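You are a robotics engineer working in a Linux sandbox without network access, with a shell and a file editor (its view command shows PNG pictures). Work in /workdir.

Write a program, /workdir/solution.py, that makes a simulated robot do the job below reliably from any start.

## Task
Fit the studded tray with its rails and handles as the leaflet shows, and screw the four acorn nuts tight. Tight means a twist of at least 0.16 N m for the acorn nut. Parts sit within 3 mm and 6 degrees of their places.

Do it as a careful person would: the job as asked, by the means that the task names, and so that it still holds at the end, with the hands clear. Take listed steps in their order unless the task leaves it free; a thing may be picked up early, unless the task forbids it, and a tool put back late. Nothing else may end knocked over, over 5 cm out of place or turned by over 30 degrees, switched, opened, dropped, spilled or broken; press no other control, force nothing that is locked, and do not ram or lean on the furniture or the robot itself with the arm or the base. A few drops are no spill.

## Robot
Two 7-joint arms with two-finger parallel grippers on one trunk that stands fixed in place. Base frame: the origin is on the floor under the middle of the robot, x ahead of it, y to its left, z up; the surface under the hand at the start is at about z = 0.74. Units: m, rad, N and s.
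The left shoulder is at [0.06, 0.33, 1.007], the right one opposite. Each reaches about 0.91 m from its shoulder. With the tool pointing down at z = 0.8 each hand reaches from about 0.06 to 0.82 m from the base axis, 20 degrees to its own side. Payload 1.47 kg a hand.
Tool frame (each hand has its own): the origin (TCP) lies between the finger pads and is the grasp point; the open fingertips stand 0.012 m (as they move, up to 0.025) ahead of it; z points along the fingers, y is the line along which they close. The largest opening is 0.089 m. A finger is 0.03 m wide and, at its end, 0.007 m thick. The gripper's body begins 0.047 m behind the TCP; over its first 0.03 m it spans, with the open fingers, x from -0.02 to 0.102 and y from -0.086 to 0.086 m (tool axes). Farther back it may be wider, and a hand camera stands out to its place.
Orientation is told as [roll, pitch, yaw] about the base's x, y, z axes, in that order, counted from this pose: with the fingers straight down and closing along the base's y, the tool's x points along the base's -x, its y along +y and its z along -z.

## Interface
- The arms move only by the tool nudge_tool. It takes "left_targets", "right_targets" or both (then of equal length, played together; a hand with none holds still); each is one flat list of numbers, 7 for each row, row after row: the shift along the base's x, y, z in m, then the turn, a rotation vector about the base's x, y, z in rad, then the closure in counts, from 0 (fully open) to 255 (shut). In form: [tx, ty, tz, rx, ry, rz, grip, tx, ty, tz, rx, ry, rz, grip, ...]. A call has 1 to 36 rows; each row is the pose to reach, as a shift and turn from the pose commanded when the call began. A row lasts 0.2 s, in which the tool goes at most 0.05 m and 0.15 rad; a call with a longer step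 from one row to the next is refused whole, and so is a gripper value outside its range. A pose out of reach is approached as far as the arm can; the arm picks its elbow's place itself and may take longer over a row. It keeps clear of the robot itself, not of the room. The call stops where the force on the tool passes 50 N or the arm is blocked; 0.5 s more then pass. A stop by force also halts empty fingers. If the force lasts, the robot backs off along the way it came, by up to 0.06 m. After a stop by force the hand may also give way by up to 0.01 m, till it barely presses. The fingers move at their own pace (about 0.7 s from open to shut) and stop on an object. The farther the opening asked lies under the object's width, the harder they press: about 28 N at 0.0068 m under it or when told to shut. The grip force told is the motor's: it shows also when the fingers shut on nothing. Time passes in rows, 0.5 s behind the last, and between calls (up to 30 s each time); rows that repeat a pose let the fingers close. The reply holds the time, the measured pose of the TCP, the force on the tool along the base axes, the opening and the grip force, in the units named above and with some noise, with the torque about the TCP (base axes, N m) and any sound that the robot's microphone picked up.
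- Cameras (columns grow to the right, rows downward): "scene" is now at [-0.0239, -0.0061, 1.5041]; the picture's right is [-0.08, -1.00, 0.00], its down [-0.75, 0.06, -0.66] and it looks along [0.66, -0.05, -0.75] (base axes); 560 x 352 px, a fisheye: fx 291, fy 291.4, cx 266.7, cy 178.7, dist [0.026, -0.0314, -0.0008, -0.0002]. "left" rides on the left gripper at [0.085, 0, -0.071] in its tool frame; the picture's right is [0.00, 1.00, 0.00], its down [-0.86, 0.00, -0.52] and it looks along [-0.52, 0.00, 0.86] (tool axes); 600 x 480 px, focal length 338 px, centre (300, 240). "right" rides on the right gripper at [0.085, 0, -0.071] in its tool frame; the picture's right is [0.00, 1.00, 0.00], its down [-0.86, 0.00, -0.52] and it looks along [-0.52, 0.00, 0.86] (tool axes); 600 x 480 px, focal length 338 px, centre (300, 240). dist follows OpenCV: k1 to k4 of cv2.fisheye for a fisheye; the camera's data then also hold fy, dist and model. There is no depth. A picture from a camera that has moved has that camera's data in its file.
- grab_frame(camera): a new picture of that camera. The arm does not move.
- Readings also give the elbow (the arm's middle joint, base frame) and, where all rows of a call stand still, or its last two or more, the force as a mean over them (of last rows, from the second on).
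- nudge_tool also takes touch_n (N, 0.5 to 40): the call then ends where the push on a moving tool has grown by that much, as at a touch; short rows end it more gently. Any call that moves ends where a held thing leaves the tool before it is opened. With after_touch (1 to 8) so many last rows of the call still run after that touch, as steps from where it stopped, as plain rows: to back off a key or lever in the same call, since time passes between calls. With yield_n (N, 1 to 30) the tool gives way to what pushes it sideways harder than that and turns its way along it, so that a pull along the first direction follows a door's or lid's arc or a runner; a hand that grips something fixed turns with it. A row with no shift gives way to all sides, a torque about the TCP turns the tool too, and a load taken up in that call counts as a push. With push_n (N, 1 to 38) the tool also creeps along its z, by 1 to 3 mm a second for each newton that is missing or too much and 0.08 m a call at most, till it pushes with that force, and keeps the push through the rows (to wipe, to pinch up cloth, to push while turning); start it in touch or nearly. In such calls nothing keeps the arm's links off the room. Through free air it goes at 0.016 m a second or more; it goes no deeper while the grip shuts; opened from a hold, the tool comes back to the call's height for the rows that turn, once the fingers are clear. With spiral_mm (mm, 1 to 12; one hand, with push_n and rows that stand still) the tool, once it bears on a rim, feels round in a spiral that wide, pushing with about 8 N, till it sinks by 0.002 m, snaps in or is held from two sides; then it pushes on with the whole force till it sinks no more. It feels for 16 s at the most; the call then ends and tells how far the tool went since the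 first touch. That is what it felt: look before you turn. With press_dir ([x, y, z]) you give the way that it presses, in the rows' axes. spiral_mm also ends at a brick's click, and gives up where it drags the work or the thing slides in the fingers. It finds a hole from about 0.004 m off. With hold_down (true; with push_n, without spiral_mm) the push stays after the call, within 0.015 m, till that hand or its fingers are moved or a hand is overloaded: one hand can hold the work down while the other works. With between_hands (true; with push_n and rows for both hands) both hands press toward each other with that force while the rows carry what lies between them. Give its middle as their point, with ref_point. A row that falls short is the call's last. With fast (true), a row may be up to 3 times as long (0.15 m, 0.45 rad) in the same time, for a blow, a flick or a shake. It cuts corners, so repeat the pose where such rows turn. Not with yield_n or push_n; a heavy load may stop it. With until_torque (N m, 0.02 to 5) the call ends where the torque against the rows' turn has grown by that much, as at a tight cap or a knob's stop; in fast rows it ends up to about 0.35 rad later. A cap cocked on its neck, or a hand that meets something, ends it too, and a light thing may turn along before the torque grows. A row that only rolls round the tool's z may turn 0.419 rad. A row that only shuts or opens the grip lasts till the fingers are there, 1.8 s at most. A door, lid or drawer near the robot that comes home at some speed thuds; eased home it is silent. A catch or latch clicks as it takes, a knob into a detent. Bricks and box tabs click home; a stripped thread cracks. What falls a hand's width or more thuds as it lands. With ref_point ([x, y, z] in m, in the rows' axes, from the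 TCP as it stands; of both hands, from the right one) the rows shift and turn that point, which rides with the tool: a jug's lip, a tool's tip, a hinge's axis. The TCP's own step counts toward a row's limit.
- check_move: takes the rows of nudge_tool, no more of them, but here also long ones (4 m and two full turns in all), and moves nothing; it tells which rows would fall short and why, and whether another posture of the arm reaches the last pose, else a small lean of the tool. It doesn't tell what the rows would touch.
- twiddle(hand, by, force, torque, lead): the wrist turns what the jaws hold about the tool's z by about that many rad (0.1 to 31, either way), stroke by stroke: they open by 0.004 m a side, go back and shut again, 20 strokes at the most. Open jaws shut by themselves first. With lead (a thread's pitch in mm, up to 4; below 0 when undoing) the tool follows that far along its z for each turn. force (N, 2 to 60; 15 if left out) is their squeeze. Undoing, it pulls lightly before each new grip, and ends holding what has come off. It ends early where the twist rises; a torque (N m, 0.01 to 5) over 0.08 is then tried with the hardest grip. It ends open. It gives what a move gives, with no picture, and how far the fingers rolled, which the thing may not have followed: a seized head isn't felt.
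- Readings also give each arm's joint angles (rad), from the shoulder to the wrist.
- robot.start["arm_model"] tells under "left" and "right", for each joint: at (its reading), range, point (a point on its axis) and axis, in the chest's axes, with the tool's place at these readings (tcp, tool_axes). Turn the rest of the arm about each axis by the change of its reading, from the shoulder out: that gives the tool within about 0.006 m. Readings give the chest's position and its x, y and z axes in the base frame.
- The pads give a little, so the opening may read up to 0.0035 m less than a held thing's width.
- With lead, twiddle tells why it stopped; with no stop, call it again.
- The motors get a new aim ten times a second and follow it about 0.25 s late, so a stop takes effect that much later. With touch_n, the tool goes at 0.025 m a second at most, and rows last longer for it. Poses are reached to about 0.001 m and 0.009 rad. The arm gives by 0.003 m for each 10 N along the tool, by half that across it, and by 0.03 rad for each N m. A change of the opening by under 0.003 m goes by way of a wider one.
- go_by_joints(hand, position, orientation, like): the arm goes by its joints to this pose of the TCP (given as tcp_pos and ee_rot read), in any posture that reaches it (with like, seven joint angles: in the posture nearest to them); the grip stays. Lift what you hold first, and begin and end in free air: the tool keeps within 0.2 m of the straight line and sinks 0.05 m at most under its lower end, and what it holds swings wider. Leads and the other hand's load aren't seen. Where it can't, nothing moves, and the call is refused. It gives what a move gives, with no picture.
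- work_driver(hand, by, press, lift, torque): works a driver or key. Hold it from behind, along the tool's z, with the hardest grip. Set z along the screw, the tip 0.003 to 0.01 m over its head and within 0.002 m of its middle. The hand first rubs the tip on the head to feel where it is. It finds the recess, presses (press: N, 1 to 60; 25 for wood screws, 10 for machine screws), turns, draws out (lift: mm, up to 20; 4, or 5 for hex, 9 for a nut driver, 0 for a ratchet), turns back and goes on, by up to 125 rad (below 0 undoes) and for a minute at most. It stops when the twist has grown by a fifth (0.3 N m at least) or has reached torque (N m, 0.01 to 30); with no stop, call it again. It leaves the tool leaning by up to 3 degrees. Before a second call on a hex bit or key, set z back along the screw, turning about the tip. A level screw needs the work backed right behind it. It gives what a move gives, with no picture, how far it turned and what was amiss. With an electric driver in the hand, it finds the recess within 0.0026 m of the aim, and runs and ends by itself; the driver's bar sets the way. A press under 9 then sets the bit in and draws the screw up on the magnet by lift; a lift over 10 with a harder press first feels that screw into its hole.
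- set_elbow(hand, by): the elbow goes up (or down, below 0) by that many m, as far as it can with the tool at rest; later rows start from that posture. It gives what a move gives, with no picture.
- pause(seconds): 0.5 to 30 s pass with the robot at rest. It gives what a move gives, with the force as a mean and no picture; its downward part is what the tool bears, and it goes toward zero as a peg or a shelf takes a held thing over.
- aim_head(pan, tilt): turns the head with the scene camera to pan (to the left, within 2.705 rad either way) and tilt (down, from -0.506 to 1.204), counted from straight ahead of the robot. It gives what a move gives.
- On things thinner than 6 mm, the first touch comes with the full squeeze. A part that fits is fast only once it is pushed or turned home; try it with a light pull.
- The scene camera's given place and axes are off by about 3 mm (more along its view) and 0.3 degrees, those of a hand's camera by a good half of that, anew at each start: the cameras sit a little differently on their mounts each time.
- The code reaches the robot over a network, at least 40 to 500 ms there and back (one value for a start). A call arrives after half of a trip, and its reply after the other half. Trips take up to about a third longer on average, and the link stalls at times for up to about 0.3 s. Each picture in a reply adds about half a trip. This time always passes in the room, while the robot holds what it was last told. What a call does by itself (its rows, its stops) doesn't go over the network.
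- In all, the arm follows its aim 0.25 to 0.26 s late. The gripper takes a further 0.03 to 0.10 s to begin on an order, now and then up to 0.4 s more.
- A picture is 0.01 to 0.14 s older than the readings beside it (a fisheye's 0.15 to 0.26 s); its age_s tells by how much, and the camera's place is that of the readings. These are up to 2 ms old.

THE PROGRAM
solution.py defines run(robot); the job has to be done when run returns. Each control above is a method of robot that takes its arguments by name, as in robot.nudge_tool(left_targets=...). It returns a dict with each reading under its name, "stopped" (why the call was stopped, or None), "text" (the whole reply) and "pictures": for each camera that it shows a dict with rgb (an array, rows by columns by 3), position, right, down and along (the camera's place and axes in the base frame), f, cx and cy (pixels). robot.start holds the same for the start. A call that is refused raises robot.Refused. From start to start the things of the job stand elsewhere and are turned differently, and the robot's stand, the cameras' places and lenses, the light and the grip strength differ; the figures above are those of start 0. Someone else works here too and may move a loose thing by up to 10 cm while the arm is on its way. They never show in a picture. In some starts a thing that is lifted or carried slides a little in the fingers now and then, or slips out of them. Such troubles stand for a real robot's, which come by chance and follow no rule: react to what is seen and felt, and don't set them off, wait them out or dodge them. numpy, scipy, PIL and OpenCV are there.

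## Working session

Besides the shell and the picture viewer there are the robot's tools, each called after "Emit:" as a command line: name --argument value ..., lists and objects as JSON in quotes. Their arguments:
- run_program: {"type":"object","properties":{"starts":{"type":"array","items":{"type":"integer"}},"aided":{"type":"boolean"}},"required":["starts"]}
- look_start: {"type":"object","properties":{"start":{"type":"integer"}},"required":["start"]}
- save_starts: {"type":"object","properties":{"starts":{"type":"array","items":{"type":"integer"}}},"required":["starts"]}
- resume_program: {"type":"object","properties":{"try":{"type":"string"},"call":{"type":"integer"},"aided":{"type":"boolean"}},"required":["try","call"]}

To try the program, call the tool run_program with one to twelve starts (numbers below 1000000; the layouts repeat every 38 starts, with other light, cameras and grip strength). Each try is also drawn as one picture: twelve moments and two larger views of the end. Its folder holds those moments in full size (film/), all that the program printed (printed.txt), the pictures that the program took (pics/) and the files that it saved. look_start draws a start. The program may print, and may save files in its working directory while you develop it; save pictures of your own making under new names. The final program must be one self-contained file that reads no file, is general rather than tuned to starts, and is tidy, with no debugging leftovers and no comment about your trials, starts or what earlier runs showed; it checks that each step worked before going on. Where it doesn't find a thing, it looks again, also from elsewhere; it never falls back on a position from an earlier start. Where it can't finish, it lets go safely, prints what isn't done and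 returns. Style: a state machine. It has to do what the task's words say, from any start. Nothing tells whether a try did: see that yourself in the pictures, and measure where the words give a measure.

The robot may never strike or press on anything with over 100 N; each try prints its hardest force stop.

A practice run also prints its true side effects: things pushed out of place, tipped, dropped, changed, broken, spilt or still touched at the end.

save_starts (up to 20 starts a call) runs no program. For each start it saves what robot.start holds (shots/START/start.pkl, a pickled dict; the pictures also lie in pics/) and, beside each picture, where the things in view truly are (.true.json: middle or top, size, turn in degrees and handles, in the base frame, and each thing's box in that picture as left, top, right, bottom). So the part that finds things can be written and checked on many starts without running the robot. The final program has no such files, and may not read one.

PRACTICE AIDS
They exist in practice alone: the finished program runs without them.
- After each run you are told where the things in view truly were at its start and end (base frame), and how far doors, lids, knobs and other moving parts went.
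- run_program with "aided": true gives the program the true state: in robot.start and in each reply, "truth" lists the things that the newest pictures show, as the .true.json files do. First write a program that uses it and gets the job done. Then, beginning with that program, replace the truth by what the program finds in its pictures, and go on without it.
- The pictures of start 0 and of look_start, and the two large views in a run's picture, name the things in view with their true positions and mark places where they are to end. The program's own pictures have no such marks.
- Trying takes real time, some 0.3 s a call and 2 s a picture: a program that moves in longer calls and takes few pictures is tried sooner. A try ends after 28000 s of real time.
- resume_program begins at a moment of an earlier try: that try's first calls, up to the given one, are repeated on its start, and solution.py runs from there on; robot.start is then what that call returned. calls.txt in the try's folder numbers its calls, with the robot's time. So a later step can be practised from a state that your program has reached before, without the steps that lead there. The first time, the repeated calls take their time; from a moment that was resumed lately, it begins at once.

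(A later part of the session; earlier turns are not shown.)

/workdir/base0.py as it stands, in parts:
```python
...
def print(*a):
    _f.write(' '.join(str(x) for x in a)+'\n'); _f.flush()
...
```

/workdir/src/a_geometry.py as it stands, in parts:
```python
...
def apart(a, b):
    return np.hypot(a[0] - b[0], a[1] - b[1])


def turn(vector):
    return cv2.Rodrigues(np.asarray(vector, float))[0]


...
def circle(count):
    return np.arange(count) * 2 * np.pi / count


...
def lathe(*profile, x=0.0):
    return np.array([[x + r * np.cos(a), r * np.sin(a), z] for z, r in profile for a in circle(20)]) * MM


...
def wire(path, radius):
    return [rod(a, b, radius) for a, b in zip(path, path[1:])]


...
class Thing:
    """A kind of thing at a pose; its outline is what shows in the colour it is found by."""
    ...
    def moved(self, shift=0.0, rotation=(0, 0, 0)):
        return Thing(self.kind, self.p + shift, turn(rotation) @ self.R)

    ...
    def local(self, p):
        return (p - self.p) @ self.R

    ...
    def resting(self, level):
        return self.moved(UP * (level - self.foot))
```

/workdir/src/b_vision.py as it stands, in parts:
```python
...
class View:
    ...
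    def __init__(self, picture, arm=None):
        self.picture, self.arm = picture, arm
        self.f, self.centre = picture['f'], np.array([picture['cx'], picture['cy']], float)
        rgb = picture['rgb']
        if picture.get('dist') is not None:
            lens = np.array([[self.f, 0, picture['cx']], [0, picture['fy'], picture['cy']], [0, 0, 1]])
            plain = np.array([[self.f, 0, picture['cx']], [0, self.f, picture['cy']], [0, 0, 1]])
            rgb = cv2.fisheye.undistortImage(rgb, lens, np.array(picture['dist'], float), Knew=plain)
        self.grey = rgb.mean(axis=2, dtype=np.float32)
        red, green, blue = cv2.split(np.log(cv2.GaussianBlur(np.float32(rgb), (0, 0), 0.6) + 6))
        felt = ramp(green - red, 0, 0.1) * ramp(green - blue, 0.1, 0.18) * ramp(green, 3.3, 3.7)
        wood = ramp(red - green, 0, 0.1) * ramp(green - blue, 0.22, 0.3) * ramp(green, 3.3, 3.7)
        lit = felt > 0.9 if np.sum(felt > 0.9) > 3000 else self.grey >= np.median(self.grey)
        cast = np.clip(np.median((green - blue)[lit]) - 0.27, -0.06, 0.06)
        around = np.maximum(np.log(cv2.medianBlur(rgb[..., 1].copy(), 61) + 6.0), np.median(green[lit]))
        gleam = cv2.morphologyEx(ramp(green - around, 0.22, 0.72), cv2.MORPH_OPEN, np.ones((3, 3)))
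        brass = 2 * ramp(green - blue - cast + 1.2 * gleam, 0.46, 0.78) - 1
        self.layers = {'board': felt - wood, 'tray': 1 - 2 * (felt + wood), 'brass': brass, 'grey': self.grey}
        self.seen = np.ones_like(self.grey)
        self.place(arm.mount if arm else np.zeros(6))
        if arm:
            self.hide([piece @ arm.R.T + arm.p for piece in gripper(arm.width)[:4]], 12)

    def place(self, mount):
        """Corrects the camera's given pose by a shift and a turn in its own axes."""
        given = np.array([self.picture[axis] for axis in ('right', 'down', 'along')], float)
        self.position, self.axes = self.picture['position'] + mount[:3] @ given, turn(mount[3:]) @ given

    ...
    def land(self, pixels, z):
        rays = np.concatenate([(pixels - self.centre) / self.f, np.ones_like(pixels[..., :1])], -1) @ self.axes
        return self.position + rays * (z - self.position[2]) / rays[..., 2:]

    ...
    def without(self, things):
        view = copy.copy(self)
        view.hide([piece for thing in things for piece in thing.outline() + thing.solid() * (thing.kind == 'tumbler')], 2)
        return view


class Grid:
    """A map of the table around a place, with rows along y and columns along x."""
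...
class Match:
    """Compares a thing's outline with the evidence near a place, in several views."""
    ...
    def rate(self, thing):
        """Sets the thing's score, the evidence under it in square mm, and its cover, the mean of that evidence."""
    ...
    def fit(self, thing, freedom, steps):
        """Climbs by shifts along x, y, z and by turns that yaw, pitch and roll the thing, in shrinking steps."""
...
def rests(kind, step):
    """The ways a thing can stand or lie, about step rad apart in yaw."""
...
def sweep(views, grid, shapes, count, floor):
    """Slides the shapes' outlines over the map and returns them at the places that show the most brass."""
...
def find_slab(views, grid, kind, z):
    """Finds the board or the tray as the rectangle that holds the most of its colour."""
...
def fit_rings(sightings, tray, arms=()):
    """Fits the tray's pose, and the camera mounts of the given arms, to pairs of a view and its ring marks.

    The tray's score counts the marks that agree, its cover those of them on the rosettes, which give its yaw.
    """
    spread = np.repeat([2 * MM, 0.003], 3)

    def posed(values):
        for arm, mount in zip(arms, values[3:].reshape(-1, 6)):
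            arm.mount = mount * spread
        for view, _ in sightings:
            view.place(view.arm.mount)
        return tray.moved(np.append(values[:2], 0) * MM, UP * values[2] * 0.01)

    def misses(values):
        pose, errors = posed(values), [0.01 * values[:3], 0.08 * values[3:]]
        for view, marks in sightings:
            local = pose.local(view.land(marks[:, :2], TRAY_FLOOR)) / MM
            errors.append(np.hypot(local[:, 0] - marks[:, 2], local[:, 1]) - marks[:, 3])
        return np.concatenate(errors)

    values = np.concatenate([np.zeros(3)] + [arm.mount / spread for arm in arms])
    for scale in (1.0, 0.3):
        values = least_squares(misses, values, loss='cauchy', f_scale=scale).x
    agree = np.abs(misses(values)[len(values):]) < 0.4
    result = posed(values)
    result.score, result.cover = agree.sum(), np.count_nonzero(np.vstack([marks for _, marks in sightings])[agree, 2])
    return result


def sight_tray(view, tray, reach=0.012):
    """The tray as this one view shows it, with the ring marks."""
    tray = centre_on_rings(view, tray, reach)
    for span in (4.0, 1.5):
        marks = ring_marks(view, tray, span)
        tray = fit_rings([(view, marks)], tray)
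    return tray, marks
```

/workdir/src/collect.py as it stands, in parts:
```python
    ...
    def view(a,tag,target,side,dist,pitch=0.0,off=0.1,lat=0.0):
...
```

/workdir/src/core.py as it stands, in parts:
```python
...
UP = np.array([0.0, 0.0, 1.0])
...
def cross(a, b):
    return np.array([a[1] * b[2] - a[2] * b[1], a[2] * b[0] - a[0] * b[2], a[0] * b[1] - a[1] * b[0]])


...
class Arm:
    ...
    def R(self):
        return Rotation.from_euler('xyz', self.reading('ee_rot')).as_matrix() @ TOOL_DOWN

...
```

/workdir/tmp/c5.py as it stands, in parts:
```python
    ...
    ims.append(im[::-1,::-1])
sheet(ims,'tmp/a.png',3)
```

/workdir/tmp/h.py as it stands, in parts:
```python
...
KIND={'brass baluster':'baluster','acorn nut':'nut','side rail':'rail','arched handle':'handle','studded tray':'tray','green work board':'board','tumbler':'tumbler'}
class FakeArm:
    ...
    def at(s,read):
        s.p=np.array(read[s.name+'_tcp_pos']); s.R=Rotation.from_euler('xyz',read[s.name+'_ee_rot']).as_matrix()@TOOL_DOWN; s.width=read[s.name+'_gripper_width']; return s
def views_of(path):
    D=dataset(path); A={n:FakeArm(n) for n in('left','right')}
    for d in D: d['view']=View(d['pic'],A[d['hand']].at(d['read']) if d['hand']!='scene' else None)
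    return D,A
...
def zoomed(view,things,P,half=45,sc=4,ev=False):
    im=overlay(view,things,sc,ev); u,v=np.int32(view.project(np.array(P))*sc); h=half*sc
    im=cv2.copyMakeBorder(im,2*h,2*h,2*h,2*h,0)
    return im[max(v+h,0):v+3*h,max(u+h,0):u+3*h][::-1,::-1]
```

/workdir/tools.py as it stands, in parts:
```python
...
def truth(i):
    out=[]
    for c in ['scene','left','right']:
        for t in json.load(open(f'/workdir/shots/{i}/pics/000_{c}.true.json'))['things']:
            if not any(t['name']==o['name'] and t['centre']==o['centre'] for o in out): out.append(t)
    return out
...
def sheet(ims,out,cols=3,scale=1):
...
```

Emit:
run_program --starts '[39,60,36,17]' --aided true

```text
start 39: the program ran to its end; ended at 152 s after 84 calls; force stops 0; side effects: none; picture: runs/013_start39/film.png
truly, at the start (base frame, m): studded tray middle [0.509, 0.102, 0.784], turned 89.0 degrees; brass baluster middle [0.362, 0.261, 0.749], turned -91.0 degrees; brass baluster middle [0.539, 0.264, 0.766], turned -96.0 degrees; brass baluster middle [0.365, 0.333, 0.754], turned 152.0 degrees; brass baluster middle [0.58, 0.279, 0.766], turned -134.0 degrees; side rail middle [0.683, 0.08, 0.764], turned -90.0 degrees; arched handle middle [0.47, 0.435, 0.771], turned 49.0 degrees; side rail middle [0.727, 0.08, 0.764], turned -90.0 degrees; arched handle middle [0.673, -0.131, 0.777], turned 179.0 degrees; acorn nut middle [0.659, -0.254, 0.752], turned -148.0 degrees; acorn nut middle [0.566, -0.254, 0.752], turned -172.0 degrees; acorn nut middle [0.516, -0.26, 0.755], turned 169.0 degrees; acorn nut middle [0.569, -0.076, 0.767], turned 28.0 degrees; green work board middle [0.565, 0.08, 0.75], turned -90.0 degrees; tumbler middle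 [0.625, -0.282, 0.769], turned -90.0 degrees
truly, at the end (base frame, m): studded tray middle [0.509, 0.102, 0.784], turned 89.0 degrees; brass baluster middle [0.362, 0.261, 0.749], turned -91.0 degrees; brass baluster middle [0.539, 0.264, 0.766], turned -96.0 degrees; brass baluster middle [0.365, 0.333, 0.754], turned 152.0 degrees; brass baluster middle [0.58, 0.279, 0.766], turned -134.0 degrees; side rail middle [0.683, 0.08, 0.764], turned -90.0 degrees; arched handle middle [0.47, 0.435, 0.771], turned 49.0 degrees; side rail middle [0.727, 0.08, 0.764], turned -90.0 degrees; arched handle middle [0.673, -0.131, 0.777], turned 179.0 degrees; acorn nut middle [0.659, -0.254, 0.752], turned -148.0 degrees; acorn nut middle [0.566, -0.254, 0.752], turned -172.0 degrees; acorn nut middle [0.516, -0.26, 0.755], turned 169.0 degrees; acorn nut middle [0.569, -0.076, 0.767], turned 28.0 degrees; brown carton left bottom flap middle [0.438, -0.59, 0.748], turned to 0.0 degrees (shut 90.0, open 0.0); brown carton front bottom flap middle [0.434, -0.62, 0.742], turned to 0.0 degrees (shut 90.0, open 0.0); brown carton left wall middle [0.515, -0.59, 0.748], turned to 2.0 degrees (shut 90.0, open 0.0)
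truly, parts that move: brown carton left bottom flap turns from 90 (shut) to 0 (open) degrees: 0 at the start, 0 to 0 on the way, 0 at the end; brown carton front bottom flap turns from 90 (shut) to 0 (open) degrees: 0 at the start, 0 to 0 on the way, 0 at the end; brown carton left wall turns from 90 (shut) to 0 (open) degrees: 2 at the start, 2 to 2 on the way, 2 at the end

start 60: the program ran to its end; ended at 148 s after 85 calls; force stops 0; side effects: none; picture: runs/013_start60/film.png
truly, at the start (base frame, m): studded tray middle [0.635, -0.07, 0.784], turned -90.0 degrees; brass baluster middle [0.459, 0.048, 0.749], turned -91.0 degrees; brass baluster middle [0.824, 0.138, 0.766], turned 9.0 degrees; brass baluster middle [0.46, 0.093, 0.749], turned -90.0 degrees; brass baluster middle [0.603, 0.257, 0.754], turned 9.0 degrees; side rail middle [0.783, -0.07, 0.764], turned -90.0 degrees; arched handle middle [0.539, 0.147, 0.776], turned -177.0 degrees; side rail middle [0.827, -0.07, 0.764], turned -90.0 degrees; arched handle middle [0.597, -0.335, 0.772], turned 71.0 degrees; acorn nut middle [0.46, -0.217, 0.752], turned 90.0 degrees; acorn nut middle [0.501, -0.057, 0.767], turned 104.0 degrees; acorn nut middle [0.493, -0.321, 0.767], turned -85.0 degrees; acorn nut middle [0.533, -0.394, 0.755], turned 100.0 degrees; green work board middle [0.665, -0.07, 0.75], turned -90.0 degrees
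truly, at the end (base frame, m): studded tray middle [0.635, -0.07, 0.784], turned -90.0 degrees; brass baluster middle [0.459, 0.048, 0.749], turned -91.0 degrees; brass baluster middle [0.46, 0.093, 0.749], turned -90.0 degrees; brass baluster middle [0.603, 0.257, 0.754], turned 9.0 degrees; side rail middle [0.783, -0.07, 0.764], turned -90.0 degrees; arched handle middle [0.539, 0.147, 0.776], turned -177.0 degrees; side rail middle [0.827, -0.07, 0.764], turned -90.0 degrees; arched handle middle [0.597, -0.335, 0.772], turned 71.0 degrees; acorn nut middle [0.46, -0.217, 0.752], turned 90.0 degrees; acorn nut middle [0.501, -0.057, 0.767], turned 104.0 degrees; acorn nut middle [0.493, -0.321, 0.767], turned -85.0 degrees; acorn nut middle [0.533, -0.394, 0.755], turned 100.0 degrees; wing nut middle [0.503, 0.675, 0.753], turned -90.0 degrees; brown carton left bottom flap middle [0.538, -0.74, 0.748], turned to 0.0 degrees (shut 90.0, open 0.0); clamp strap middle [0.503, 0.77, 0.746], turned -90.0 degrees; brown carton front bottom flap middle [0.534, -0.77, 0.742], turned to 0.0 degrees (shut 90.0, open 0.0)
truly, parts that move: brown carton left bottom flap turns from 90 (shut) to 0 (open) degrees: 0 at the start, 0 to 0 on the way, 0 at the end; brown carton front bottom flap turns from 90 (shut) to 0 (open) degrees: 0 at the start, 0 to 0 on the way, 0 at the end

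start 36: the program ran to its end; ended at 145 s after 71 calls; force stops 0; side effects: none; picture: runs/013_start36/film.png
truly, at the start (base frame, m): studded tray middle [0.585, -0.02, 0.784], turned -90.0 degrees; brass baluster middle [0.775, 0.195, 0.766], turned -86.0 degrees; brass baluster middle [0.45, 0.301, 0.754], turned 87.0 degrees; brass baluster middle [0.473, 0.149, 0.766], turned 143.0 degrees; brass baluster middle [0.481, 0.21, 0.766], turned 145.0 degrees; side rail middle [0.733, -0.02, 0.764], turned -90.0 degrees; arched handle middle [0.609, 0.163, 0.777], turned 176.0 degrees; side rail middle [0.777, -0.02, 0.764], turned -90.0 degrees; arched handle middle [0.641, -0.235, 0.777], turned 26.0 degrees; acorn nut middle [0.408, -0.287, 0.752], turned 71.0 degrees; acorn nut middle [0.443, -0.174, 0.767], turned -155.0 degrees; acorn nut middle [0.438, -0.04, 0.767], turned 118.0 degrees; acorn nut middle [0.641, -0.38, 0.752], turned 95.0 degrees; tumbler middle [0.675, -0.382, 0.769], turned -90.0 degrees; green work board middle [0.615, -0.02, 0.75], turned -90.0 degrees; tumbler middle [0.675, -0.463, 0.769], turned -90.0 degrees
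truly, at the end (base frame, m): studded tray middle [0.585, -0.02, 0.784], turned -90.0 degrees; brass baluster middle [0.45, 0.301, 0.754], turned 87.0 degrees; brass baluster middle [0.473, 0.149, 0.766], turned 143.0 degrees; brass baluster middle [0.481, 0.21, 0.766], turned 145.0 degrees; side rail middle [0.733, -0.02, 0.764], turned -90.0 degrees; arched handle middle [0.609, 0.163, 0.777], turned 176.0 degrees; side rail middle [0.777, -0.02, 0.764], turned -90.0 degrees; arched handle middle [0.641, -0.235, 0.777], turned 26.0 degrees; acorn nut middle [0.408, -0.287, 0.752], turned 71.0 degrees; acorn nut middle [0.443, -0.174, 0.767], turned -155.0 degrees; acorn nut middle [0.438, -0.04, 0.767], turned 118.0 degrees; acorn nut middle [0.641, -0.38, 0.752], turned 95.0 degrees; brown carton left bottom flap middle [0.488, -0.69, 0.748], turned to 0.0 degrees (shut 90.0, open 0.0); wing nut middle [0.453, 0.725, 0.753], turned -90.0 degrees; brown carton front bottom flap middle [0.484, -0.72, 0.742], turned to 0.0 degrees (shut 90.0, open 0.0); brown carton left wall middle [0.565, -0.69, 0.748], turned to 2.0 degrees (shut 90.0, open 0.0)
truly, parts that move: brown carton left bottom flap turns from 90 (shut) to 0 (open) degrees: 0 at the start, 0 to 0 on the way, 0 at the end; brown carton front bottom flap turns from 90 (shut) to 0 (open) degrees: 0 at the start, 0 to 0 on the way, 0 at the end; brown carton left wall turns from 90 (shut) to 0 (open) degrees: 2 at the start, 2 to 2 on the way, 2 at the end

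start 17: the program ran to its end; ended at 125 s after 78 calls; force stops 0; side effects: none; picture: runs/013_start17/film.png
truly, at the start (base frame, m): studded tray middle [0.435, -0.02, 0.784], turned -90.0 degrees; brass baluster middle [0.403, 0.273, 0.766], turned -121.0 degrees; brass baluster middle [0.464, 0.22, 0.766], turned 116.0 degrees; brass baluster middle [0.325, 0.301, 0.749], turned -2.0 degrees; brass baluster middle [0.268, 0.066, 0.749], turned -88.0 degrees; side rail middle [0.583, -0.02, 0.764], turned -90.0 degrees; arched handle middle [0.435, 0.17, 0.777], turned 0.0 degrees; side rail middle [0.627, -0.02, 0.764], turned -90.0 degrees; arched handle middle [0.273, -0.314, 0.765], turned 100.0 degrees; acorn nut middle [0.546, -0.227, 0.767], turned -116.0 degrees; acorn nut middle [0.608, -0.235, 0.767], turned -44.0 degrees; acorn nut middle [0.251, -0.041, 0.752], turned -136.0 degrees; acorn nut middle [0.459, -0.345, 0.755], turned -41.0 degrees; green work board middle [0.465, -0.02, 0.75], turned -90.0 degrees; tumbler middle [0.525, -0.382, 0.769], turned -90.0 degrees; tumbler middle [0.606, -0.382, 0.769], turned -90.0 degrees
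truly, at the end (base frame, m): studded tray middle [0.435, -0.02, 0.784], turned -90.0 degrees; brass baluster middle [0.403, 0.273, 0.766], turned -121.0 degrees; brass baluster middle [0.464, 0.22, 0.766], turned 116.0 degrees; brass baluster middle [0.325, 0.301, 0.749], turned -2.0 degrees; brass baluster middle [0.268, 0.066, 0.749], turned -88.0 degrees; side rail middle [0.583, -0.02, 0.764], turned -90.0 degrees; arched handle middle [0.435, 0.17, 0.777], turned 0.0 degrees; side rail middle [0.627, -0.02, 0.764], turned -90.0 degrees; arched handle middle [0.273, -0.314, 0.765], turned 100.0 degrees; acorn nut middle [0.546, -0.227, 0.767], turned -116.0 degrees; acorn nut middle [0.608, -0.235, 0.767], turned -44.0 degrees; acorn nut middle [0.251, -0.041, 0.752], turned -136.0 degrees; acorn nut middle [0.459, -0.345, 0.755], turned -41.0 degrees; tumbler middle [0.525, -0.463, 0.769], turned -90.0 degrees; tumbler middle [0.525, -0.544, 0.769], turned -90.0 degrees; brown carton left bottom flap middle [0.338, -0.69, 0.748], turned to 0.0 degrees (shut 90.0, open 0.0)
truly, parts that move: brown carton left bottom flap turns from 90 (shut) to 0 (open) degrees: 0 at the start, 0 to 0 on the way, 0 at the end
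```

```bash
cd /workdir && cat > tmp/t2.py <<'E'
exec(open('/workdir/tmp/h.py').read())
def jac(model,q):
    J=model['joints'] if 'joints' in model else model
    pts=np.array(J['point'],float); ax=np.array(J['axis'],float); at=np.array(J['at'],float)
    Rr=np.eye(3); t=np.zeros(3); P=[];Ax=[]
    for k in range(7):
        p=Rr@pts[k]+t; a=Rr@ax[k]; P.append(p+[0,0,1.007]); Ax.append(a)
        Q=turn(a*(q[k]-at[k])); Rr=Q@Rr; t=Q@(t-p)+p
    return np.array(P),np.array(Ax)
for st in (39,60,36,17):
    D,A=views_of(f'runs/013_start{st}/data.pkl'); T=truth(st%38)
    t=[t for t in T if 'studded' in t['name']][0]; tr=Thing('tray',[*t['centre'][:2],TRAY_FLOOR],turn(UP*np.radians(t['yaw'])))
    for hand in A:
        C=[d for d in D if d['tag']=='tray' and d['hand']==hand]
        si=[(d['view'],sight_tray(d['view'],tr)[1],jac(D[0]['model'][hand],d['read'][hand+'_joint angles'])) for d in C]
        def miss(x,free):
            pose=tr.moved([x[0]*MM,x[1]*MM,0],[0,0,x[2]*MM]); e=[0.003*x[:10],0.1*x[10:]]
            for v,m,(P,Ax) in si:
                v.place(x[4:10]*MM)
                if free[1]:
                    dq=x[10:17]*MM; v.position=v.position+(np.cross(Ax,v.position-P)*dq[:,None]).sum(0); v.axes=v.axes@turn(dq@Ax).T
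                l=pose.local(v.land(m[:,:2],TRAY_FLOOR+x[3]*MM*free[0]))/MM
                e.append(np.hypot(l[:,0]-m[:,2],l[:,1])-m[:,3])
            return np.concatenate(e)
        for free in [(1,0),(1,1)]:
            r=least_squares(miss,np.zeros(17),args=(free,),loss='soft_l1',f_scale=0.3)
            print(st,hand,len(si),free,'rms %.3f'%np.sqrt(np.mean(r.fun[17:]**2)),np.round(r.x[:4],1),np.round(r.x[4:10],1),np.round(r.x[10:],1))
            if not free[1]:
                k=17; o=[]
                for v,m,_ in si: o.append('%.2f'%np.sqrt(np.mean(r.fun[k:k+len(m)]**2))); k+=len(m)
                print('      ',*o)
E
python tmp/t2.py
```

```text
39 left 10 (1, 0) rms 0.137 [0.2 0.8 0.1 1.1] [ 1.6 -2.2 -3.7 -0.1 -1.4 -0.3] [0. 0. 0. 0. 0. 0. 0.]
       0.18 0.16 0.09 0.14 0.13 0.15 0.08 0.17 0.08 0.13
39 left 10 (1, 1) rms 0.114 [ 0.4  0.4 -0.4  0.9] [ 1.3 -2.7 -3.5  1.1 -2.6 -0.3] [ 0.1 -0.3  0.7  0.  -0.6 -0.8  0.2]
39 right 10 (1, 0) rms 0.323 [1.2 0.3 0.8 0.2] [ 0.9 -1.6  3.2  5.2 -1.1 -1.4] [0. 0. 0. 0. 0. 0. 0.]
       0.13 0.26 0.39 0.41 0.38 0.12 0.21 0.15 0.71 0.15
39 right 10 (1, 1) rms 0.310 [ 0.9  1.2  2.  -0.7] [ 0.8 -2.3  4.   6.3 -1.7 -1.3] [ 0.1 -1.3  0.8  2.   0.3 -2.6  0.3]
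60 left 10 (1, 0) rms 0.148 [-1.   0.3 -0.3  1. ] [-0.4  0.  -0.4  2.   2.9  1.5] [0. 0. 0. 0. 0. 0. 0.]
       0.13 0.11 0.16 0.19 0.13 0.20 0.10 0.16 0.14 0.11
60 left 10 (1, 1) rms 0.119 [-0.6 -0.3 -0.4  1.4] [-0.1 -0.3 -0.1  2.1  4.3  0.5] [-0.  -1.5  0.1  0.1  0.8 -0.6  0.6]
60 right 10 (1, 0) rms 0.204 [-1.   1.6 -0.2  0.2] [ 0.4 -1.2  0.8  2.7 -2.4 -0.6] [0. 0. 0. 0. 0. 0. 0.]
       0.24 0.15 0.14 0.23 0.15 0.20 0.16 0.27 0.27 0.14
60 right 10 (1, 1) rms 0.128 [0.6 2.3 0.1 0.9] [ 0.8 -2.1  1.7  3.4 -1.  -0.7] [ 0.1  3.3  1.2  0.4 -1.7 -2.   0.7]
36 left 10 (1, 0) rms 0.142 [-0.6  0.8  0.4  1.2] [ 1.1  0.  -1.4  2.1  1.1  1.3] [0. 0. 0. 0. 0. 0. 0.]
       0.15 0.15 0.08 0.17 0.11 0.16 0.21 0.09 0.13 0.15
36 left 10 (1, 1) rms 0.110 [0.1 0.6 1.1 1.3] [ 1.  -0.6 -0.7  2.8  1.   1.3] [ 0.  -1.7 -0.5  0.4  0.1 -1.2 -0.1]
36 right 10 (1, 0) rms 0.181 [-0.1  1.7  0.2  0.3] [-0.7  2.   0.2 -0.5 -0.8  2.2] [0. 0. 0. 0. 0. 0. 0.]
       0.19 0.22 0.26 0.18 0.14 0.10 0.21 0.14 0.07 0.21
36 right 10 (1, 1) rms 0.172 [ 0.5  2.  -0.3  0.2] [-0.9  1.4  0.7  0.7 -1.5  2.7] [ 0.  -0.8 -0.4 -0.1  0.4 -1.   0.6]
17 left 10 (1, 0) rms 0.184 [0.3 0.6 0.7 1.1] [-0.5  0.6 -1.9  1.2  2.8  1.7] [0. 0. 0. 0. 0. 0. 0.]
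       0.17 0.21 0.15 0.09 0.04 0.18 0.31 0.26 0.16 0.11
17 left 10 (1, 1) rms 0.172 [0.7 0.6 1.7 1.5] [-0.6  0.6 -2.1  1.5  2.1  3.2] [-0.1  0.3  0.1 -0.9 -0.8  0.7 -0.5]
17 right 10 (1, 0) rms 0.194 [ 0.8 -0.4 -0.   0.6] [ 1.4 -1.   1.6  0.9 -2.1  2. ] [0. 0. 0. 0. 0. 0. 0.]
       0.17 0.12 0.16 0.31 0.07 0.22 0.25 0.21 0.14 0.19
17 right 10 (1, 1) rms 0.183 [ 0.9 -0.1  0.3 -0.5] [ 1.4 -1.9  2.3  2.6 -2.1  2.5] [-0.  -0.1  0.3  0.9  0.2 -1.8  0.5]
```

```bash
cd /workdir && python - <<'E'
s=open('src/b_vision.py').read()
s=s.replace("np.zeros(6))","np.zeros(9))")
s=s.replace('''"""Corrects the camera's given pose by a shift and a turn in its own axes."""''','''"""Corrects the camera's given pose by a shift and a turn in its own axes, and by the arm's own offset."""''')
s=s.replace("self.position, self.axes = self.picture['position'] + mount[:3] @ given, turn(mount[3:]) @ given","self.position = self.picture['position'] + mount[:3] @ given + mount[6:]\n        self.axes = turn(mount[3:6]) @ given")
s=s.replace("spread = np.repeat([2 * MM, 0.003], 3)","spread = np.repeat([2 * MM, 0.002, 1 * MM], 3)").replace("reshape(-1, 6)","reshape(-1, 9)").replace("0.08 * values[3:]","0.25 * values[3:]")
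s+='''

def level_under(p, board, tray):
    """The heights of the surfaces that a thing at p may rest on."""
    off_board = np.max(np.abs(board.local(p)[:2]) - [0.18, 0.3])
    if np.all(np.abs(tray.local(p)[:2]) < [0.135, 0.087]):
        return [TRAY_FLOOR]
    return [FELT] * bool(off_board < 0.005) + [TABLE] * bool(off_board > -0.005)


def identify(views, p, levels, steps):
    """Which small part lies at p, and how."""
    match = Match(views, Thing('nut', p), 0.022)
    guesses = [match.fit(Thing(kind, p, R).resting(level), 'x y', (3,))
               for kind in ('baluster', 'nut') for R in rests(kind, 0.8) for level in levels]
    guesses.sort(key=lambda guess: -guess.score - 0.1 * abs(guess.score) * (guess.tilt < 0.1))
    fits = [match.fit(guess, 'x y yaw' if guess.tilt > 0.1 else 'x y', steps) for guess in guesses[:8]]
    return max(fits, key=lambda fit: fit.score * (1.02 if fit.tilt < 0.1 else 1))


def refine(views, thing, steps):
    freedom = 'x y z yaw pitch roll' if thing.kind == 'handle' else 'x y z yaw pitch'
    return Match(views, thing, 0.015).fit(thing, freedom, steps)


def find_parts(views, grid, board, tray, known):
    """The loose things in the views: the long ones first, then the small ones among what these leave unexplained."""
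    found = []
    views = [view.without(known) for view in views]
    for kind, levels, count, floor in (('rail', (TABLE, FELT, 0.760), 4, 0.5), ('handle', (TABLE, FELT), 5, 0.45)):
        shapes = [Thing(kind, 0 * UP, R).resting(z) for R in rests(kind, 0.04 if kind == 'rail' else 0.09) for z in levels]
        for guess in sweep(views, grid, shapes, count, 0.1):
            thing = refine(views, guess, (3, 1.5, 0.7))
            if thing.cover > floor:
                found.append(thing)
                views = [view.without([thing]) for view in views]
    shapes = [Thing('tumbler', (TABLE + 0.057) * UP)]
    for tumbler in sweep(views, grid, shapes, 8, -0.3):
        if level_under(tumbler.p, board, tray) == [TABLE] and Match(views, tumbler, 0.01).rate(tumbler).cover < 0.6:
            found.append(tumbler)
    shapes = [Thing('baluster', 0 * UP, R).resting(z) for R in rests('baluster', 1.6) for z in (TABLE, FELT, TRAY_FLOOR)]
    for guess in sweep(views, grid, shapes, 16, 0.3):
        if Match(views, guess, 0.01).rate(guess).cover > 0.2:
            thing = identify(views, guess.p, level_under(guess.p, board, tray), (1.5, 0.7))
            if thing.cover > 0.45:
                found.append(thing)
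                views = [view.without([thing]) for view in views]
    return found
'''
open('src/b_vision.py','w').write(s)
s=open('tmp/h.py').read().replace("np.zeros(6)","np.zeros(9)")
s+='''
def setup(path):
    D,A=views_of(path)
    b=find_slab([D[0]['view']],Grid(np.array([0.6,0]),np.array([0.45,0.7]),5*MM),'board',FELT)
    S=[d['view'] for d in D if d['tag']=='survey']; C=[d['view'] for d in D if d['tag']=='tray']
    tr=find_slab(S,Grid(b.p,np.array([0.24,0.4]),4*MM),'tray',TRAY_FLOOR)
    si=[(v,sight_tray(v,tr)[1]) for v in C]; tr=fit_rings(si,tr,list(A.values()))
    for d in D[1:]: d['view'].place(d['view'].arm.mount)
    b=Match(S,b,0.02).fit(b,'x y yaw',(4,2,1,0.5))
    return D,A,S,b,tr
def centre(t): return t.p+t.R[:,2]*0.021 if t.kind=='handle' else t.p
def report(F,T):
    T=[t for t in T if KIND.get(t['name']) in('baluster','nut','rail','handle','tumbler')]; used=set()
    for f in F:
        k=min(range(len(T)),key=lambda k:apart(T[k]['centre'],centre(f))); t=T[k]; e=(centre(f)-t['centre'])*1000
        if np.hypot(*e[:2])<12:
            used.add(k); bad=KIND[t['name']]!=f.kind or abs(np.degrees(f.tilt)-t['tilt'])>6
            print('   %-9s cover %.2f score %5.0f err %5.1f %5.1f %5.1f tilt %3.0f/%3.0f %s'%(f.kind,f.cover,f.score,*e,np.degrees(f.tilt),t['tilt'],'WRONG '+t['name'] if bad else ''))
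        else: print('   %-9s cover %.2f score %5.0f EXTRA'%(f.kind,f.cover,f.score),f.p)
    for k,t in enumerate(T):
        if k not in used: print('   MISSED',t['name'],t['centre'],t['tilt'])
SETS=[('011',1),('011',8),('011',22),('011',31),('013',39),('013',60),('013',36),('013',17)]
'''
open('tmp/h.py','w').write(s)
E
cat > tmp/t3.py <<'E'
exec(open('/workdir/tmp/h.py').read())
for r,st in SETS[:4]:
    D,A,S,b,tr=setup(f'runs/{r}_start{st}/data.pkl'); T=truth(st%38)
    t0=time.time(); F=find_parts(S,Grid(b.p,np.array([0.25,0.47]),2*MM),b,tr,[]); print(st,time.time()-t0,tr.score,*[np.round(a.mount*1000,1) for a in A.values()])
    report(F,T)
E
python tmp/t3.py
```

```text
1 10.686384677886963 392 [ 0.4  1.9 -1.   1.3  0.6  0.5 -0.4  0.1 -1. ] [ 1.5 -0.6 -3.5  4.7  0.1  1.6  0.4 -0.1 -0.4]
   rail      cover 0.69 score 16705 err   1.5  -1.0  -5.0 tilt   2/  0 
   rail      cover 0.68 score 15432 err  -1.5  -1.5   3.0 tilt   2/  0 
   handle    cover 0.61 score  2237 err  -0.2  -0.2   1.4 tilt   2/  0 
   handle    cover 0.55 score  2179 err   1.2  -0.7   1.6 tilt   7/  6 
   handle    cover 0.66 score  2249 EXTRA [ 0.8065 -0.0928  0.7402]
   handle    cover 0.47 score   676 EXTRA [ 0.8043 -0.009   0.7469]
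   tumbler   cover -0.36 score  -346 EXTRA [ 0.7045 -0.3635  0.797 ]
   tumbler   cover -0.67 score -1146 err  -0.5  -1.5  28.0 tilt   0/  0 
   tumbler   cover -0.23 score  -344 EXTRA [ 0.7045 -0.2815  0.797 ]
   tumbler   cover -0.62 score  -805 EXTRA [ 0.6245 -0.3635  0.797 ]
   tumbler   cover -0.35 score   -11 EXTRA [ 0.7405 -0.3475  0.797 ]
   tumbler   cover -0.41 score   -67 EXTRA [0.7885 0.1725 0.797 ]
   tumbler   cover 0.00 score     0 EXTRA [ 0.7425 -0.3655  0.797 ]
   tumbler   cover -0.30 score    -9 EXTRA [ 0.3385 -0.3595  0.797 ]
   nut       cover 0.51 score  1488 err  -1.0  -0.5   0.0 tilt   0/  0 
   baluster  cover 0.75 score  1021 err  -1.0  -0.5   0.0 tilt   0/  0 
   nut       cover 0.78 score  1753 err  -0.0   0.0   0.0 tilt   0/  0 
   nut       cover 0.84 score  1928 err  -1.0   1.2   0.4 tilt 134/134 
   nut       cover 0.83 score  2135 err  -0.3   0.8   0.4 tilt 134/134 
   baluster  cover 0.66 score  1561 err  -1.0  -0.5   0.0 tilt  90/ 90 
   baluster  cover 0.85 score  1937 err  -1.2   0.7   0.0 tilt   0/  0 
   MISSED brass baluster [0.58, 0.279, 0.766] 0
8 6.97585391998291 406 [ 0.4  1.4  1.6 -2.4  0.6  0.3 -0.  -0.6 -0.2] [ 1.   2.3  0.5 -0.6  1.1 -1.5  0.   0.6 -0.8]
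   rail      cover 0.54 score 12182 err   3.8   0.0  -4.3 tilt   1/  0 
   rail      cover 0.51 score 12925 err   2.5   0.2  -3.5 tilt   1/  0 
   handle    cover 0.62 score  2738 err   2.3   0.0  -2.1 tilt  95/ 92 
   tumbler   cover -0.26 score  -194 EXTRA [ 0.6555 -0.314   0.797 ]
   tumbler   cover -0.40 score  -501 err   2.5   0.0  28.0 tilt   0/  0 
   tumbler   cover -0.09 score  -107 EXTRA [ 0.6575 -0.246   0.797 ]
   tumbler   cover -0.59 score  -742 err   0.5  -1.0  28.0 tilt   0/  0 
   tumbler   cover -0.78 score  -194 EXTRA [ 0.6835 -0.296   0.797 ]
   tumbler   cover 0.00 score     0 EXTRA [ 0.6875 -0.316   0.797 ]
   tumbler   cover -0.21 score    -5 EXTRA [ 0.2895 -0.292   0.797 ]
   nut       cover 0.53 score  1244 err   0.3   0.2   0.0 tilt   0/  0 
   MISSED brass baluster [0.691, 0.302, 0.766] 0
   MISSED brass baluster [0.362, 0.287, 0.766] 0
   MISSED brass baluster [0.345, 0.379, 0.766] 0
   MISSED brass baluster [0.482, 0.449, 0.754] 0
   MISSED arched handle [0.498, 0.294, 0.777] 0
   MISSED acorn nut [0.448, -0.072, 0.767] 0
   MISSED acorn nut [0.516, -0.096, 0.767] 0
   MISSED acorn nut [0.692, -0.061, 0.767] 0
22 10.76996397972107 397 [-0.5  0.3 -1.   3.9 -3.4 -0.6  0.5 -0.4 -1.6] [-0.5  1.1  0.7  0.6 -1.4 -0.1 -0.5  0.4 -0.2]
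   rail      cover 0.65 score 17282 err   6.8  -0.7 -15.6 tilt   2/  0 
   rail      cover 0.65 score 15175 err   1.0   0.8  -0.7 tilt   1/  0 
   handle    cover 0.63 score  2500 err   0.3   0.2  -0.5 tilt   5/  5 
   handle    cover 0.58 score  1973 err  -0.6   0.2  -1.3 tilt   1/  1 
   tumbler   cover -0.19 score  -174 EXTRA [ 0.806  -0.5135  0.797 ]
   tumbler   cover -0.19 score  -324 EXTRA [ 0.806  -0.4295  0.797 ]
   tumbler   cover 0.00 score     0 EXTRA [ 0.84   -0.5155  0.797 ]
   tumbler   cover -0.13 score    -3 EXTRA [ 0.44   -0.4995  0.797 ]
   tumbler   cover 0.00 score     0 EXTRA [ 0.442  -0.4815  0.797 ]
   tumbler   cover 0.00 score     0 EXTRA [ 0.44   -0.4635  0.797 ]
   tumbler   cover -0.00 score    -0 EXTRA [ 0.442  -0.4455  0.797 ]
   nut       cover 0.74 score  2601 err   4.5  -1.2   3.0 tilt   0/ 90 WRONG acorn nut
   baluster  cover 0.74 score  2580 err   0.7  -0.7   0.0 tilt  90/ 90 
   baluster  cover 0.74 score  1886 err   0.8   0.7   0.0 tilt   0/  0 
   nut       cover 0.76 score  2167 err   1.7   0.7   0.0 tilt   0/  0 
   nut       cover 0.70 score  1506 err   0.7  -0.5   0.0 tilt   0/  0 
   baluster  cover 0.73 score  1121 err   0.3   0.2   0.0 tilt   0/  0 
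   MISSED brass baluster [0.46, 0.093, 0.749] 90
   MISSED acorn nut [0.501, -0.057, 0.767] 0
31 9.256803750991821 352 [ 0.9 -0.3 -0.9  2.9 -2.8 -0.9 -0.4  0.4 -1.3] [-0.7 -0.9 -0.6  3.2 -2.3  3.6  0.4 -0.4 -1. ]
   rail      cover 0.67 score 17185 err   0.8  -0.2  -2.9 tilt   1/  0 
   rail      cover 0.63 score 15293 err   0.7   0.5  -1.6 tilt   1/  0 
   handle    cover 0.53 score  2278 err  -1.4   0.4  -2.9 tilt   1/  0 
   handle    cover 0.48 score  1698 err  -0.3   0.0   2.2 tilt   0/  0 
   tumbler   cover -0.37 score  -298 EXTRA [ 0.6045 -0.4135  0.797 ]
   tumbler   cover -0.27 score  -408 err  -1.5   1.5  28.0 tilt   0/  0 
   tumbler   cover -0.67 score   -94 EXTRA [ 0.6365 -0.3955  0.797 ]
   tumbler   cover -0.13 score    -3 EXTRA [ 0.2385 -0.4155  0.797 ]
   tumbler   cover 0.00 score     0 EXTRA [ 0.6385 -0.4155  0.797 ]
   tumbler   cover 0.00 score     0 EXTRA [ 0.6585 -0.4155  0.797 ]
   baluster  cover 0.74 score  2336 err  -0.8  -0.3   0.0 tilt   0/  0 
   nut       cover 0.72 score  1915 err  -0.2   0.7   0.6 tilt  52/ 52 
   nut       cover 0.65 score  1496 err  -0.0   0.2   0.0 tilt   0/  0 
   nut       cover 0.55 score  1224 err   0.3   0.2   0.0 tilt   0/  0 
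   nut       cover 0.66 score  1595 err  -0.7   0.0   0.0 tilt   0/  0 
   nut       cover 0.56 score   863 EXTRA [ 0.7305 -0.1222  0.7556]
   MISSED brass baluster [0.511, 0.232, 0.766] 0
   MISSED brass baluster [0.292, 0.089, 0.766] 0
   MISSED brass baluster [0.321, 0.384, 0.754] 0
   MISSED tumbler [0.525, -0.332, 0.769] 0
```

```bash
cd /workdir && cat > tmp/t4.py <<'E'
exec(open('/workdir/tmp/h.py').read())
ims=[]
for r,st in SETS[4:]+SETS[3:4]:
    D,A,S,b,tr=setup(f'runs/{r}_start{st}/data.pkl'); T=truth(st%38)
    for tag in dict.fromkeys(d['tag'] for d in D if '[' in d['tag'] and 'handle' not in d['tag']):
        V=[d['view'] for d in D if d['tag']==tag]; c=np.array(eval(tag[tag.index('['):]))
        t0=time.time(); f=identify(V,c+[0.002,-0.002,0],level_under(c,b,tr),(1.5,0.7,0.3)); t=[t for t in T if apart(t['centre'],c)<0.003][0]
        g=refine(V,f,(0.6,0.3))
        print(st,tag,len(V),f.kind,'tilt %.0f/%.0f/%.0f'%(np.degrees(f.tilt),np.degrees(g.tilt),t['tilt']),'cover %.2f'%f.cover,np.round((f.p-c)*1000,1),np.round((g.p-c)*1000,1),'%.1fs'%(time.time()-t0))
        if len(ims)<24: ims+=[zoomed(V[0],[f],c,36,4),zoomed(V[0],[f],c,36,4,True)]
sheet(ims,'tmp/a.png',6)
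E
python tmp/t4.py
```

```text
39 brass baluster[0.362, 0.261, 0.749] 3 baluster tilt 90/90/90 cover 0.79 [ 0.9 -0.2  0. ] [ 0.6 -0.2 -0.6] 1.0s
39 acorn nut[0.566, -0.254, 0.752] 3 nut tilt 134/142/134 cover 0.82 [0.8 1.  0.4] [ 0.5  1.  -2. ] 1.5s
39 acorn nut[0.659, -0.254, 0.752] 3 nut tilt 0/3/134 cover 0.78 [0.8 2.5 3. ] [0.2 2.2 0.9] 1.3s
60 brass baluster[0.459, 0.048, 0.749] 3 baluster tilt 90/90/90 cover 0.91 [-0.6  0.3  0. ] [-0.6  0.6 -0.6] 0.8s
60 brass baluster[0.46, 0.093, 0.749] 3 baluster tilt 90/90/90 cover 0.90 [-0.7  0.7  0. ] [-0.7  0.7 -0.3] 0.6s
60 acorn nut[0.46, -0.217, 0.752] 3 nut tilt 90/90/90 cover 0.79 [0.2 0.3 0.4] [ 0.2  0.3 -0.2] 0.6s
36 acorn nut[0.408, -0.287, 0.752] 3 nut tilt 90/90/90 cover 0.81 [0.8 1.3 0.4] [ 0.5  1.  -0.5] 1.1s
36 acorn nut[0.641, -0.38, 0.752] 3 nut tilt 0/29/135 cover 0.20 [-1.4 -1.7  3. ] [ 0.4 -1.7  2.4] 0.8s
17 brass baluster[0.268, 0.066, 0.749] 3 baluster tilt 90/90/90 cover 0.85 [0.5 0.3 0. ] [0.5 0.3 0. ] 0.9s
17 brass baluster[0.325, 0.301, 0.749] 3 baluster tilt 90/90/90 cover 0.89 [ 1.3 -0.5  0. ] [ 1.3 -0.5  0.3] 0.7s
17 acorn nut[0.251, -0.041, 0.752] 3 nut tilt 0/23/134 cover 0.74 [ 3.9 -0.2  3. ] [ 5.1 -0.2  2.7] 0.9s
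31 brass baluster[0.292, 0.089, 0.766] 2 baluster tilt 0/0/0 cover 0.86 [-1.   0.2  0. ] [-1.   0.2  0. ] 0.8s
31 brass baluster[0.318, 0.152, 0.766] 2 baluster tilt 0/0/0 cover 0.82 [-0.7  0.2  0. ] [-0.7  0.2 -0.6] 0.8s
31 brass baluster[0.511, 0.232, 0.766] 2 baluster tilt 0/0/0 cover 0.83 [-1.3  0.3  0. ] [-1.3  0.3  0. ] 0.9s
31 acorn nut[0.312, -0.213, 0.767] 2 nut tilt 0/7/0 cover 0.70 [-0.2  0.2  0. ] [-0.2  0.2 -2.4] 0.8s
31 acorn nut[0.523, -0.258, 0.767] 2 nut tilt 0/8/0 cover 0.75 [ 0.2 -0.1  0. ] [ 0.2  0.2 -2.7] 0.8s
31 acorn nut[0.59, -0.188, 0.767] 2 nut tilt 0/7/0 cover 0.73 [ 0.5 -0.1  0. ] [ 0.2 -0.1 -2.4] 0.8s
```

View /workdir/tmp/a.png

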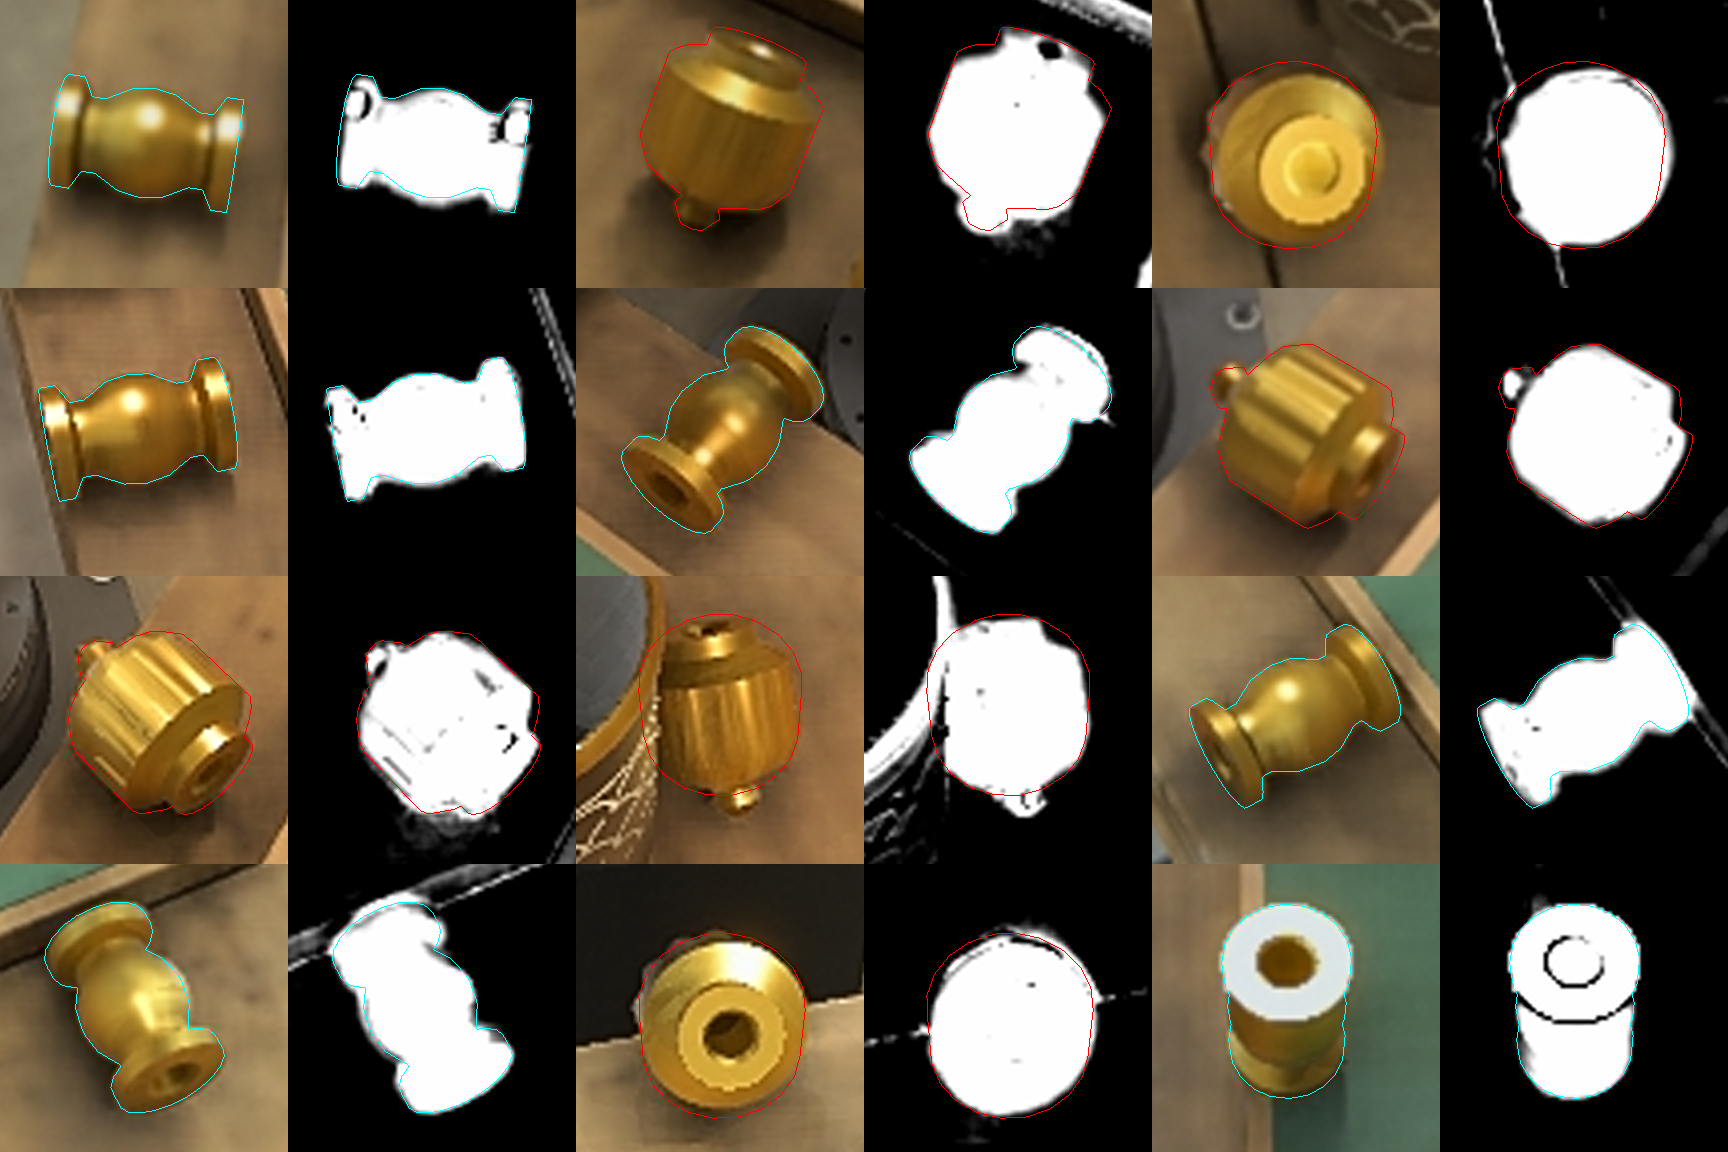

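```bash
cd /workdir && cat > tmp/t5.py <<'E'
exec(open('/workdir/tmp/h.py').read())
from scipy.optimize import minimize
N=[];H=[];RL=[]
for r,st in SETS:
    D,A,S,b,tr=setup(f'runs/{r}_start{st}/data.pkl'); T=truth(st%38)
    for tag in dict.fromkeys(d['tag'] for d in D if '[' in d['tag']):
        V=[d['view'] for d in D if d['tag']==tag]; c=np.array(eval(tag[tag.index('['):])); t=[t for t in T if apart(t['centre'],c)<0.003][0]
        if 'nut' in tag and st!=36 or 'nut' in tag and t['tilt']==90:
            m=Match(V,Thing('nut',c),0.015)
            f=max((m.fit(Thing('nut',c,turn(UP*y)@turn([0,np.radians(t['tilt']),0])),'x y yaw',(1.5,0.7,0.3)) for y in (circle(8) if t['tilt'] else [0])),key=lambda f:f.score)
            N.append([m,f])
        if 'handle' in tag:
            ys=np.radians(t['yaw']); 
            G=[Thing('handle',c,turn(UP*(ys+y))@turn([0,p,0])) for y in (0,np.pi) for p in np.radians([t['tilt'],-t['tilt']])]
            f=max((refine(V,g.moved(-0.021*g.R[:,2]),(1.5,0.7,0.3)) for g in G),key=lambda f:f.score)
            H.append([Match(V,f,0.015),f,V]); print(st,tag,np.round((centre(f)-c)*1000,1),np.degrees(f.tilt).round(1),t['tilt'],round(f.cover,2))
def nut(x):
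    OUTLINE['nut']=[lathe((-15,x[0]),(-10,x[0])),lathe((x[1],x[0]),(x[2],x[3]),(x[4],x[3]),(x[5],x[6]),(x[7],2.5)),lathe((10.5,2.3),(x[8],x[9]),(15,x[10]))]
def handle(x):
    OUTLINE['handle']=[lathe((-4,x[0]),(x[1],x[0]),x=s*72) for s in(1,-1)]+[p for s in(1,-1) for p in wire([(s*66,0,x[2]),(s*x[3],0,x[4]),(s*x[5],0,x[6]),(s*x[7],0,39.5),(s*x[8],0,39.5)],x[9])]
def climb(setf,x,L,freedom):
    x=np.array(x,float)
    def tot(x): setf(x); return sum(l[0].rate(l[1]).score for l in L)
    for st in (1,0.5,0.25):
      for it in range(3):
        best=tot(x)
        for k in range(len(x)):
            for d in (st,-st):
                y=x.copy(); y[k]+=d; s=tot(y)
                if s>best: best,x=s,y; break
        setf(x)
        for l in L: l[1]=l[0].fit(l[1],freedom,(0.5,0.25))
    print(x,np.mean([l[1].cover for l in L]))
climb(nut,[7.5,-12,-9.5,12,4,7,10,11,12.5,3.2,2],N,'x y yaw')
climb(handle,[9,4,0,53,1,38,35,33,28,3.2],H,'x y z yaw pitch roll')
for l in H: print(l[1].p,np.degrees(l[1].tilt).round(1))
sheet([zoomed(l[2][k],[l[1]],l[1].p+[0,0,0.015],150,2) for l in H[:6] for k in(0,)],'tmp/a.png',3)
E
python tmp/t5.py
```

```text
1 arched handle[0.47, 0.435, 0.771] [-0.6 -0.7 -0.3] 5.8 6 0.72
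1 arched handle[0.673, -0.131, 0.777] [-0.9  0.  -0.7] 0.3 0 0.72
8 arched handle[0.498, 0.294, 0.777] [ 0.5 -0.6 -0.6] 0.2 0 0.6
22 arched handle[0.539, 0.147, 0.776] [-0.1  0.3 -1. ] 1.2 1 0.7
22 arched handle[0.597, -0.335, 0.772] [ 0.6  0.5 -1.6] 4.5 5 0.74
31 arched handle[0.343, 0.271, 0.777] [-0.5 -0.1 -0.1] 0.6 0 0.66
31 arched handle[0.435, -0.16, 0.777] [-0.8  0.3 -1.5] 0.0 0 0.68
39 arched handle[0.47, 0.435, 0.771] [ 0.9  0.1 -0.8] 5.6 6 0.66
60 arched handle[0.597, -0.335, 0.772] [-0.9  0.9 -1.4] 5.1 5 0.68
[  7.5  -11.    -9.5   12.     0.     6.5   10.    11.    12.75   3.7    1.5 ] 0.8801265478853363
[ 8.5   3.5  -1.5  52.5   1.   37.5  34.5  29.75 28.5   2.95] 0.7703776564166323
[0.4695 0.4324 0.7508] 6.2
[ 0.6722 -0.131   0.7565] 0.3
[0.4983 0.2933 0.7564] 0.5
[0.5396 0.1473 0.755 ] 1.0
[ 0.5978 -0.3331  0.7507] 4.4
[0.3424 0.2709 0.7566] 0.1
[ 0.4342 -0.1597  0.7555] 0.3
[0.4708 0.433  0.7503] 6.0
[ 0.5964 -0.3322  0.7507] 5.0
```

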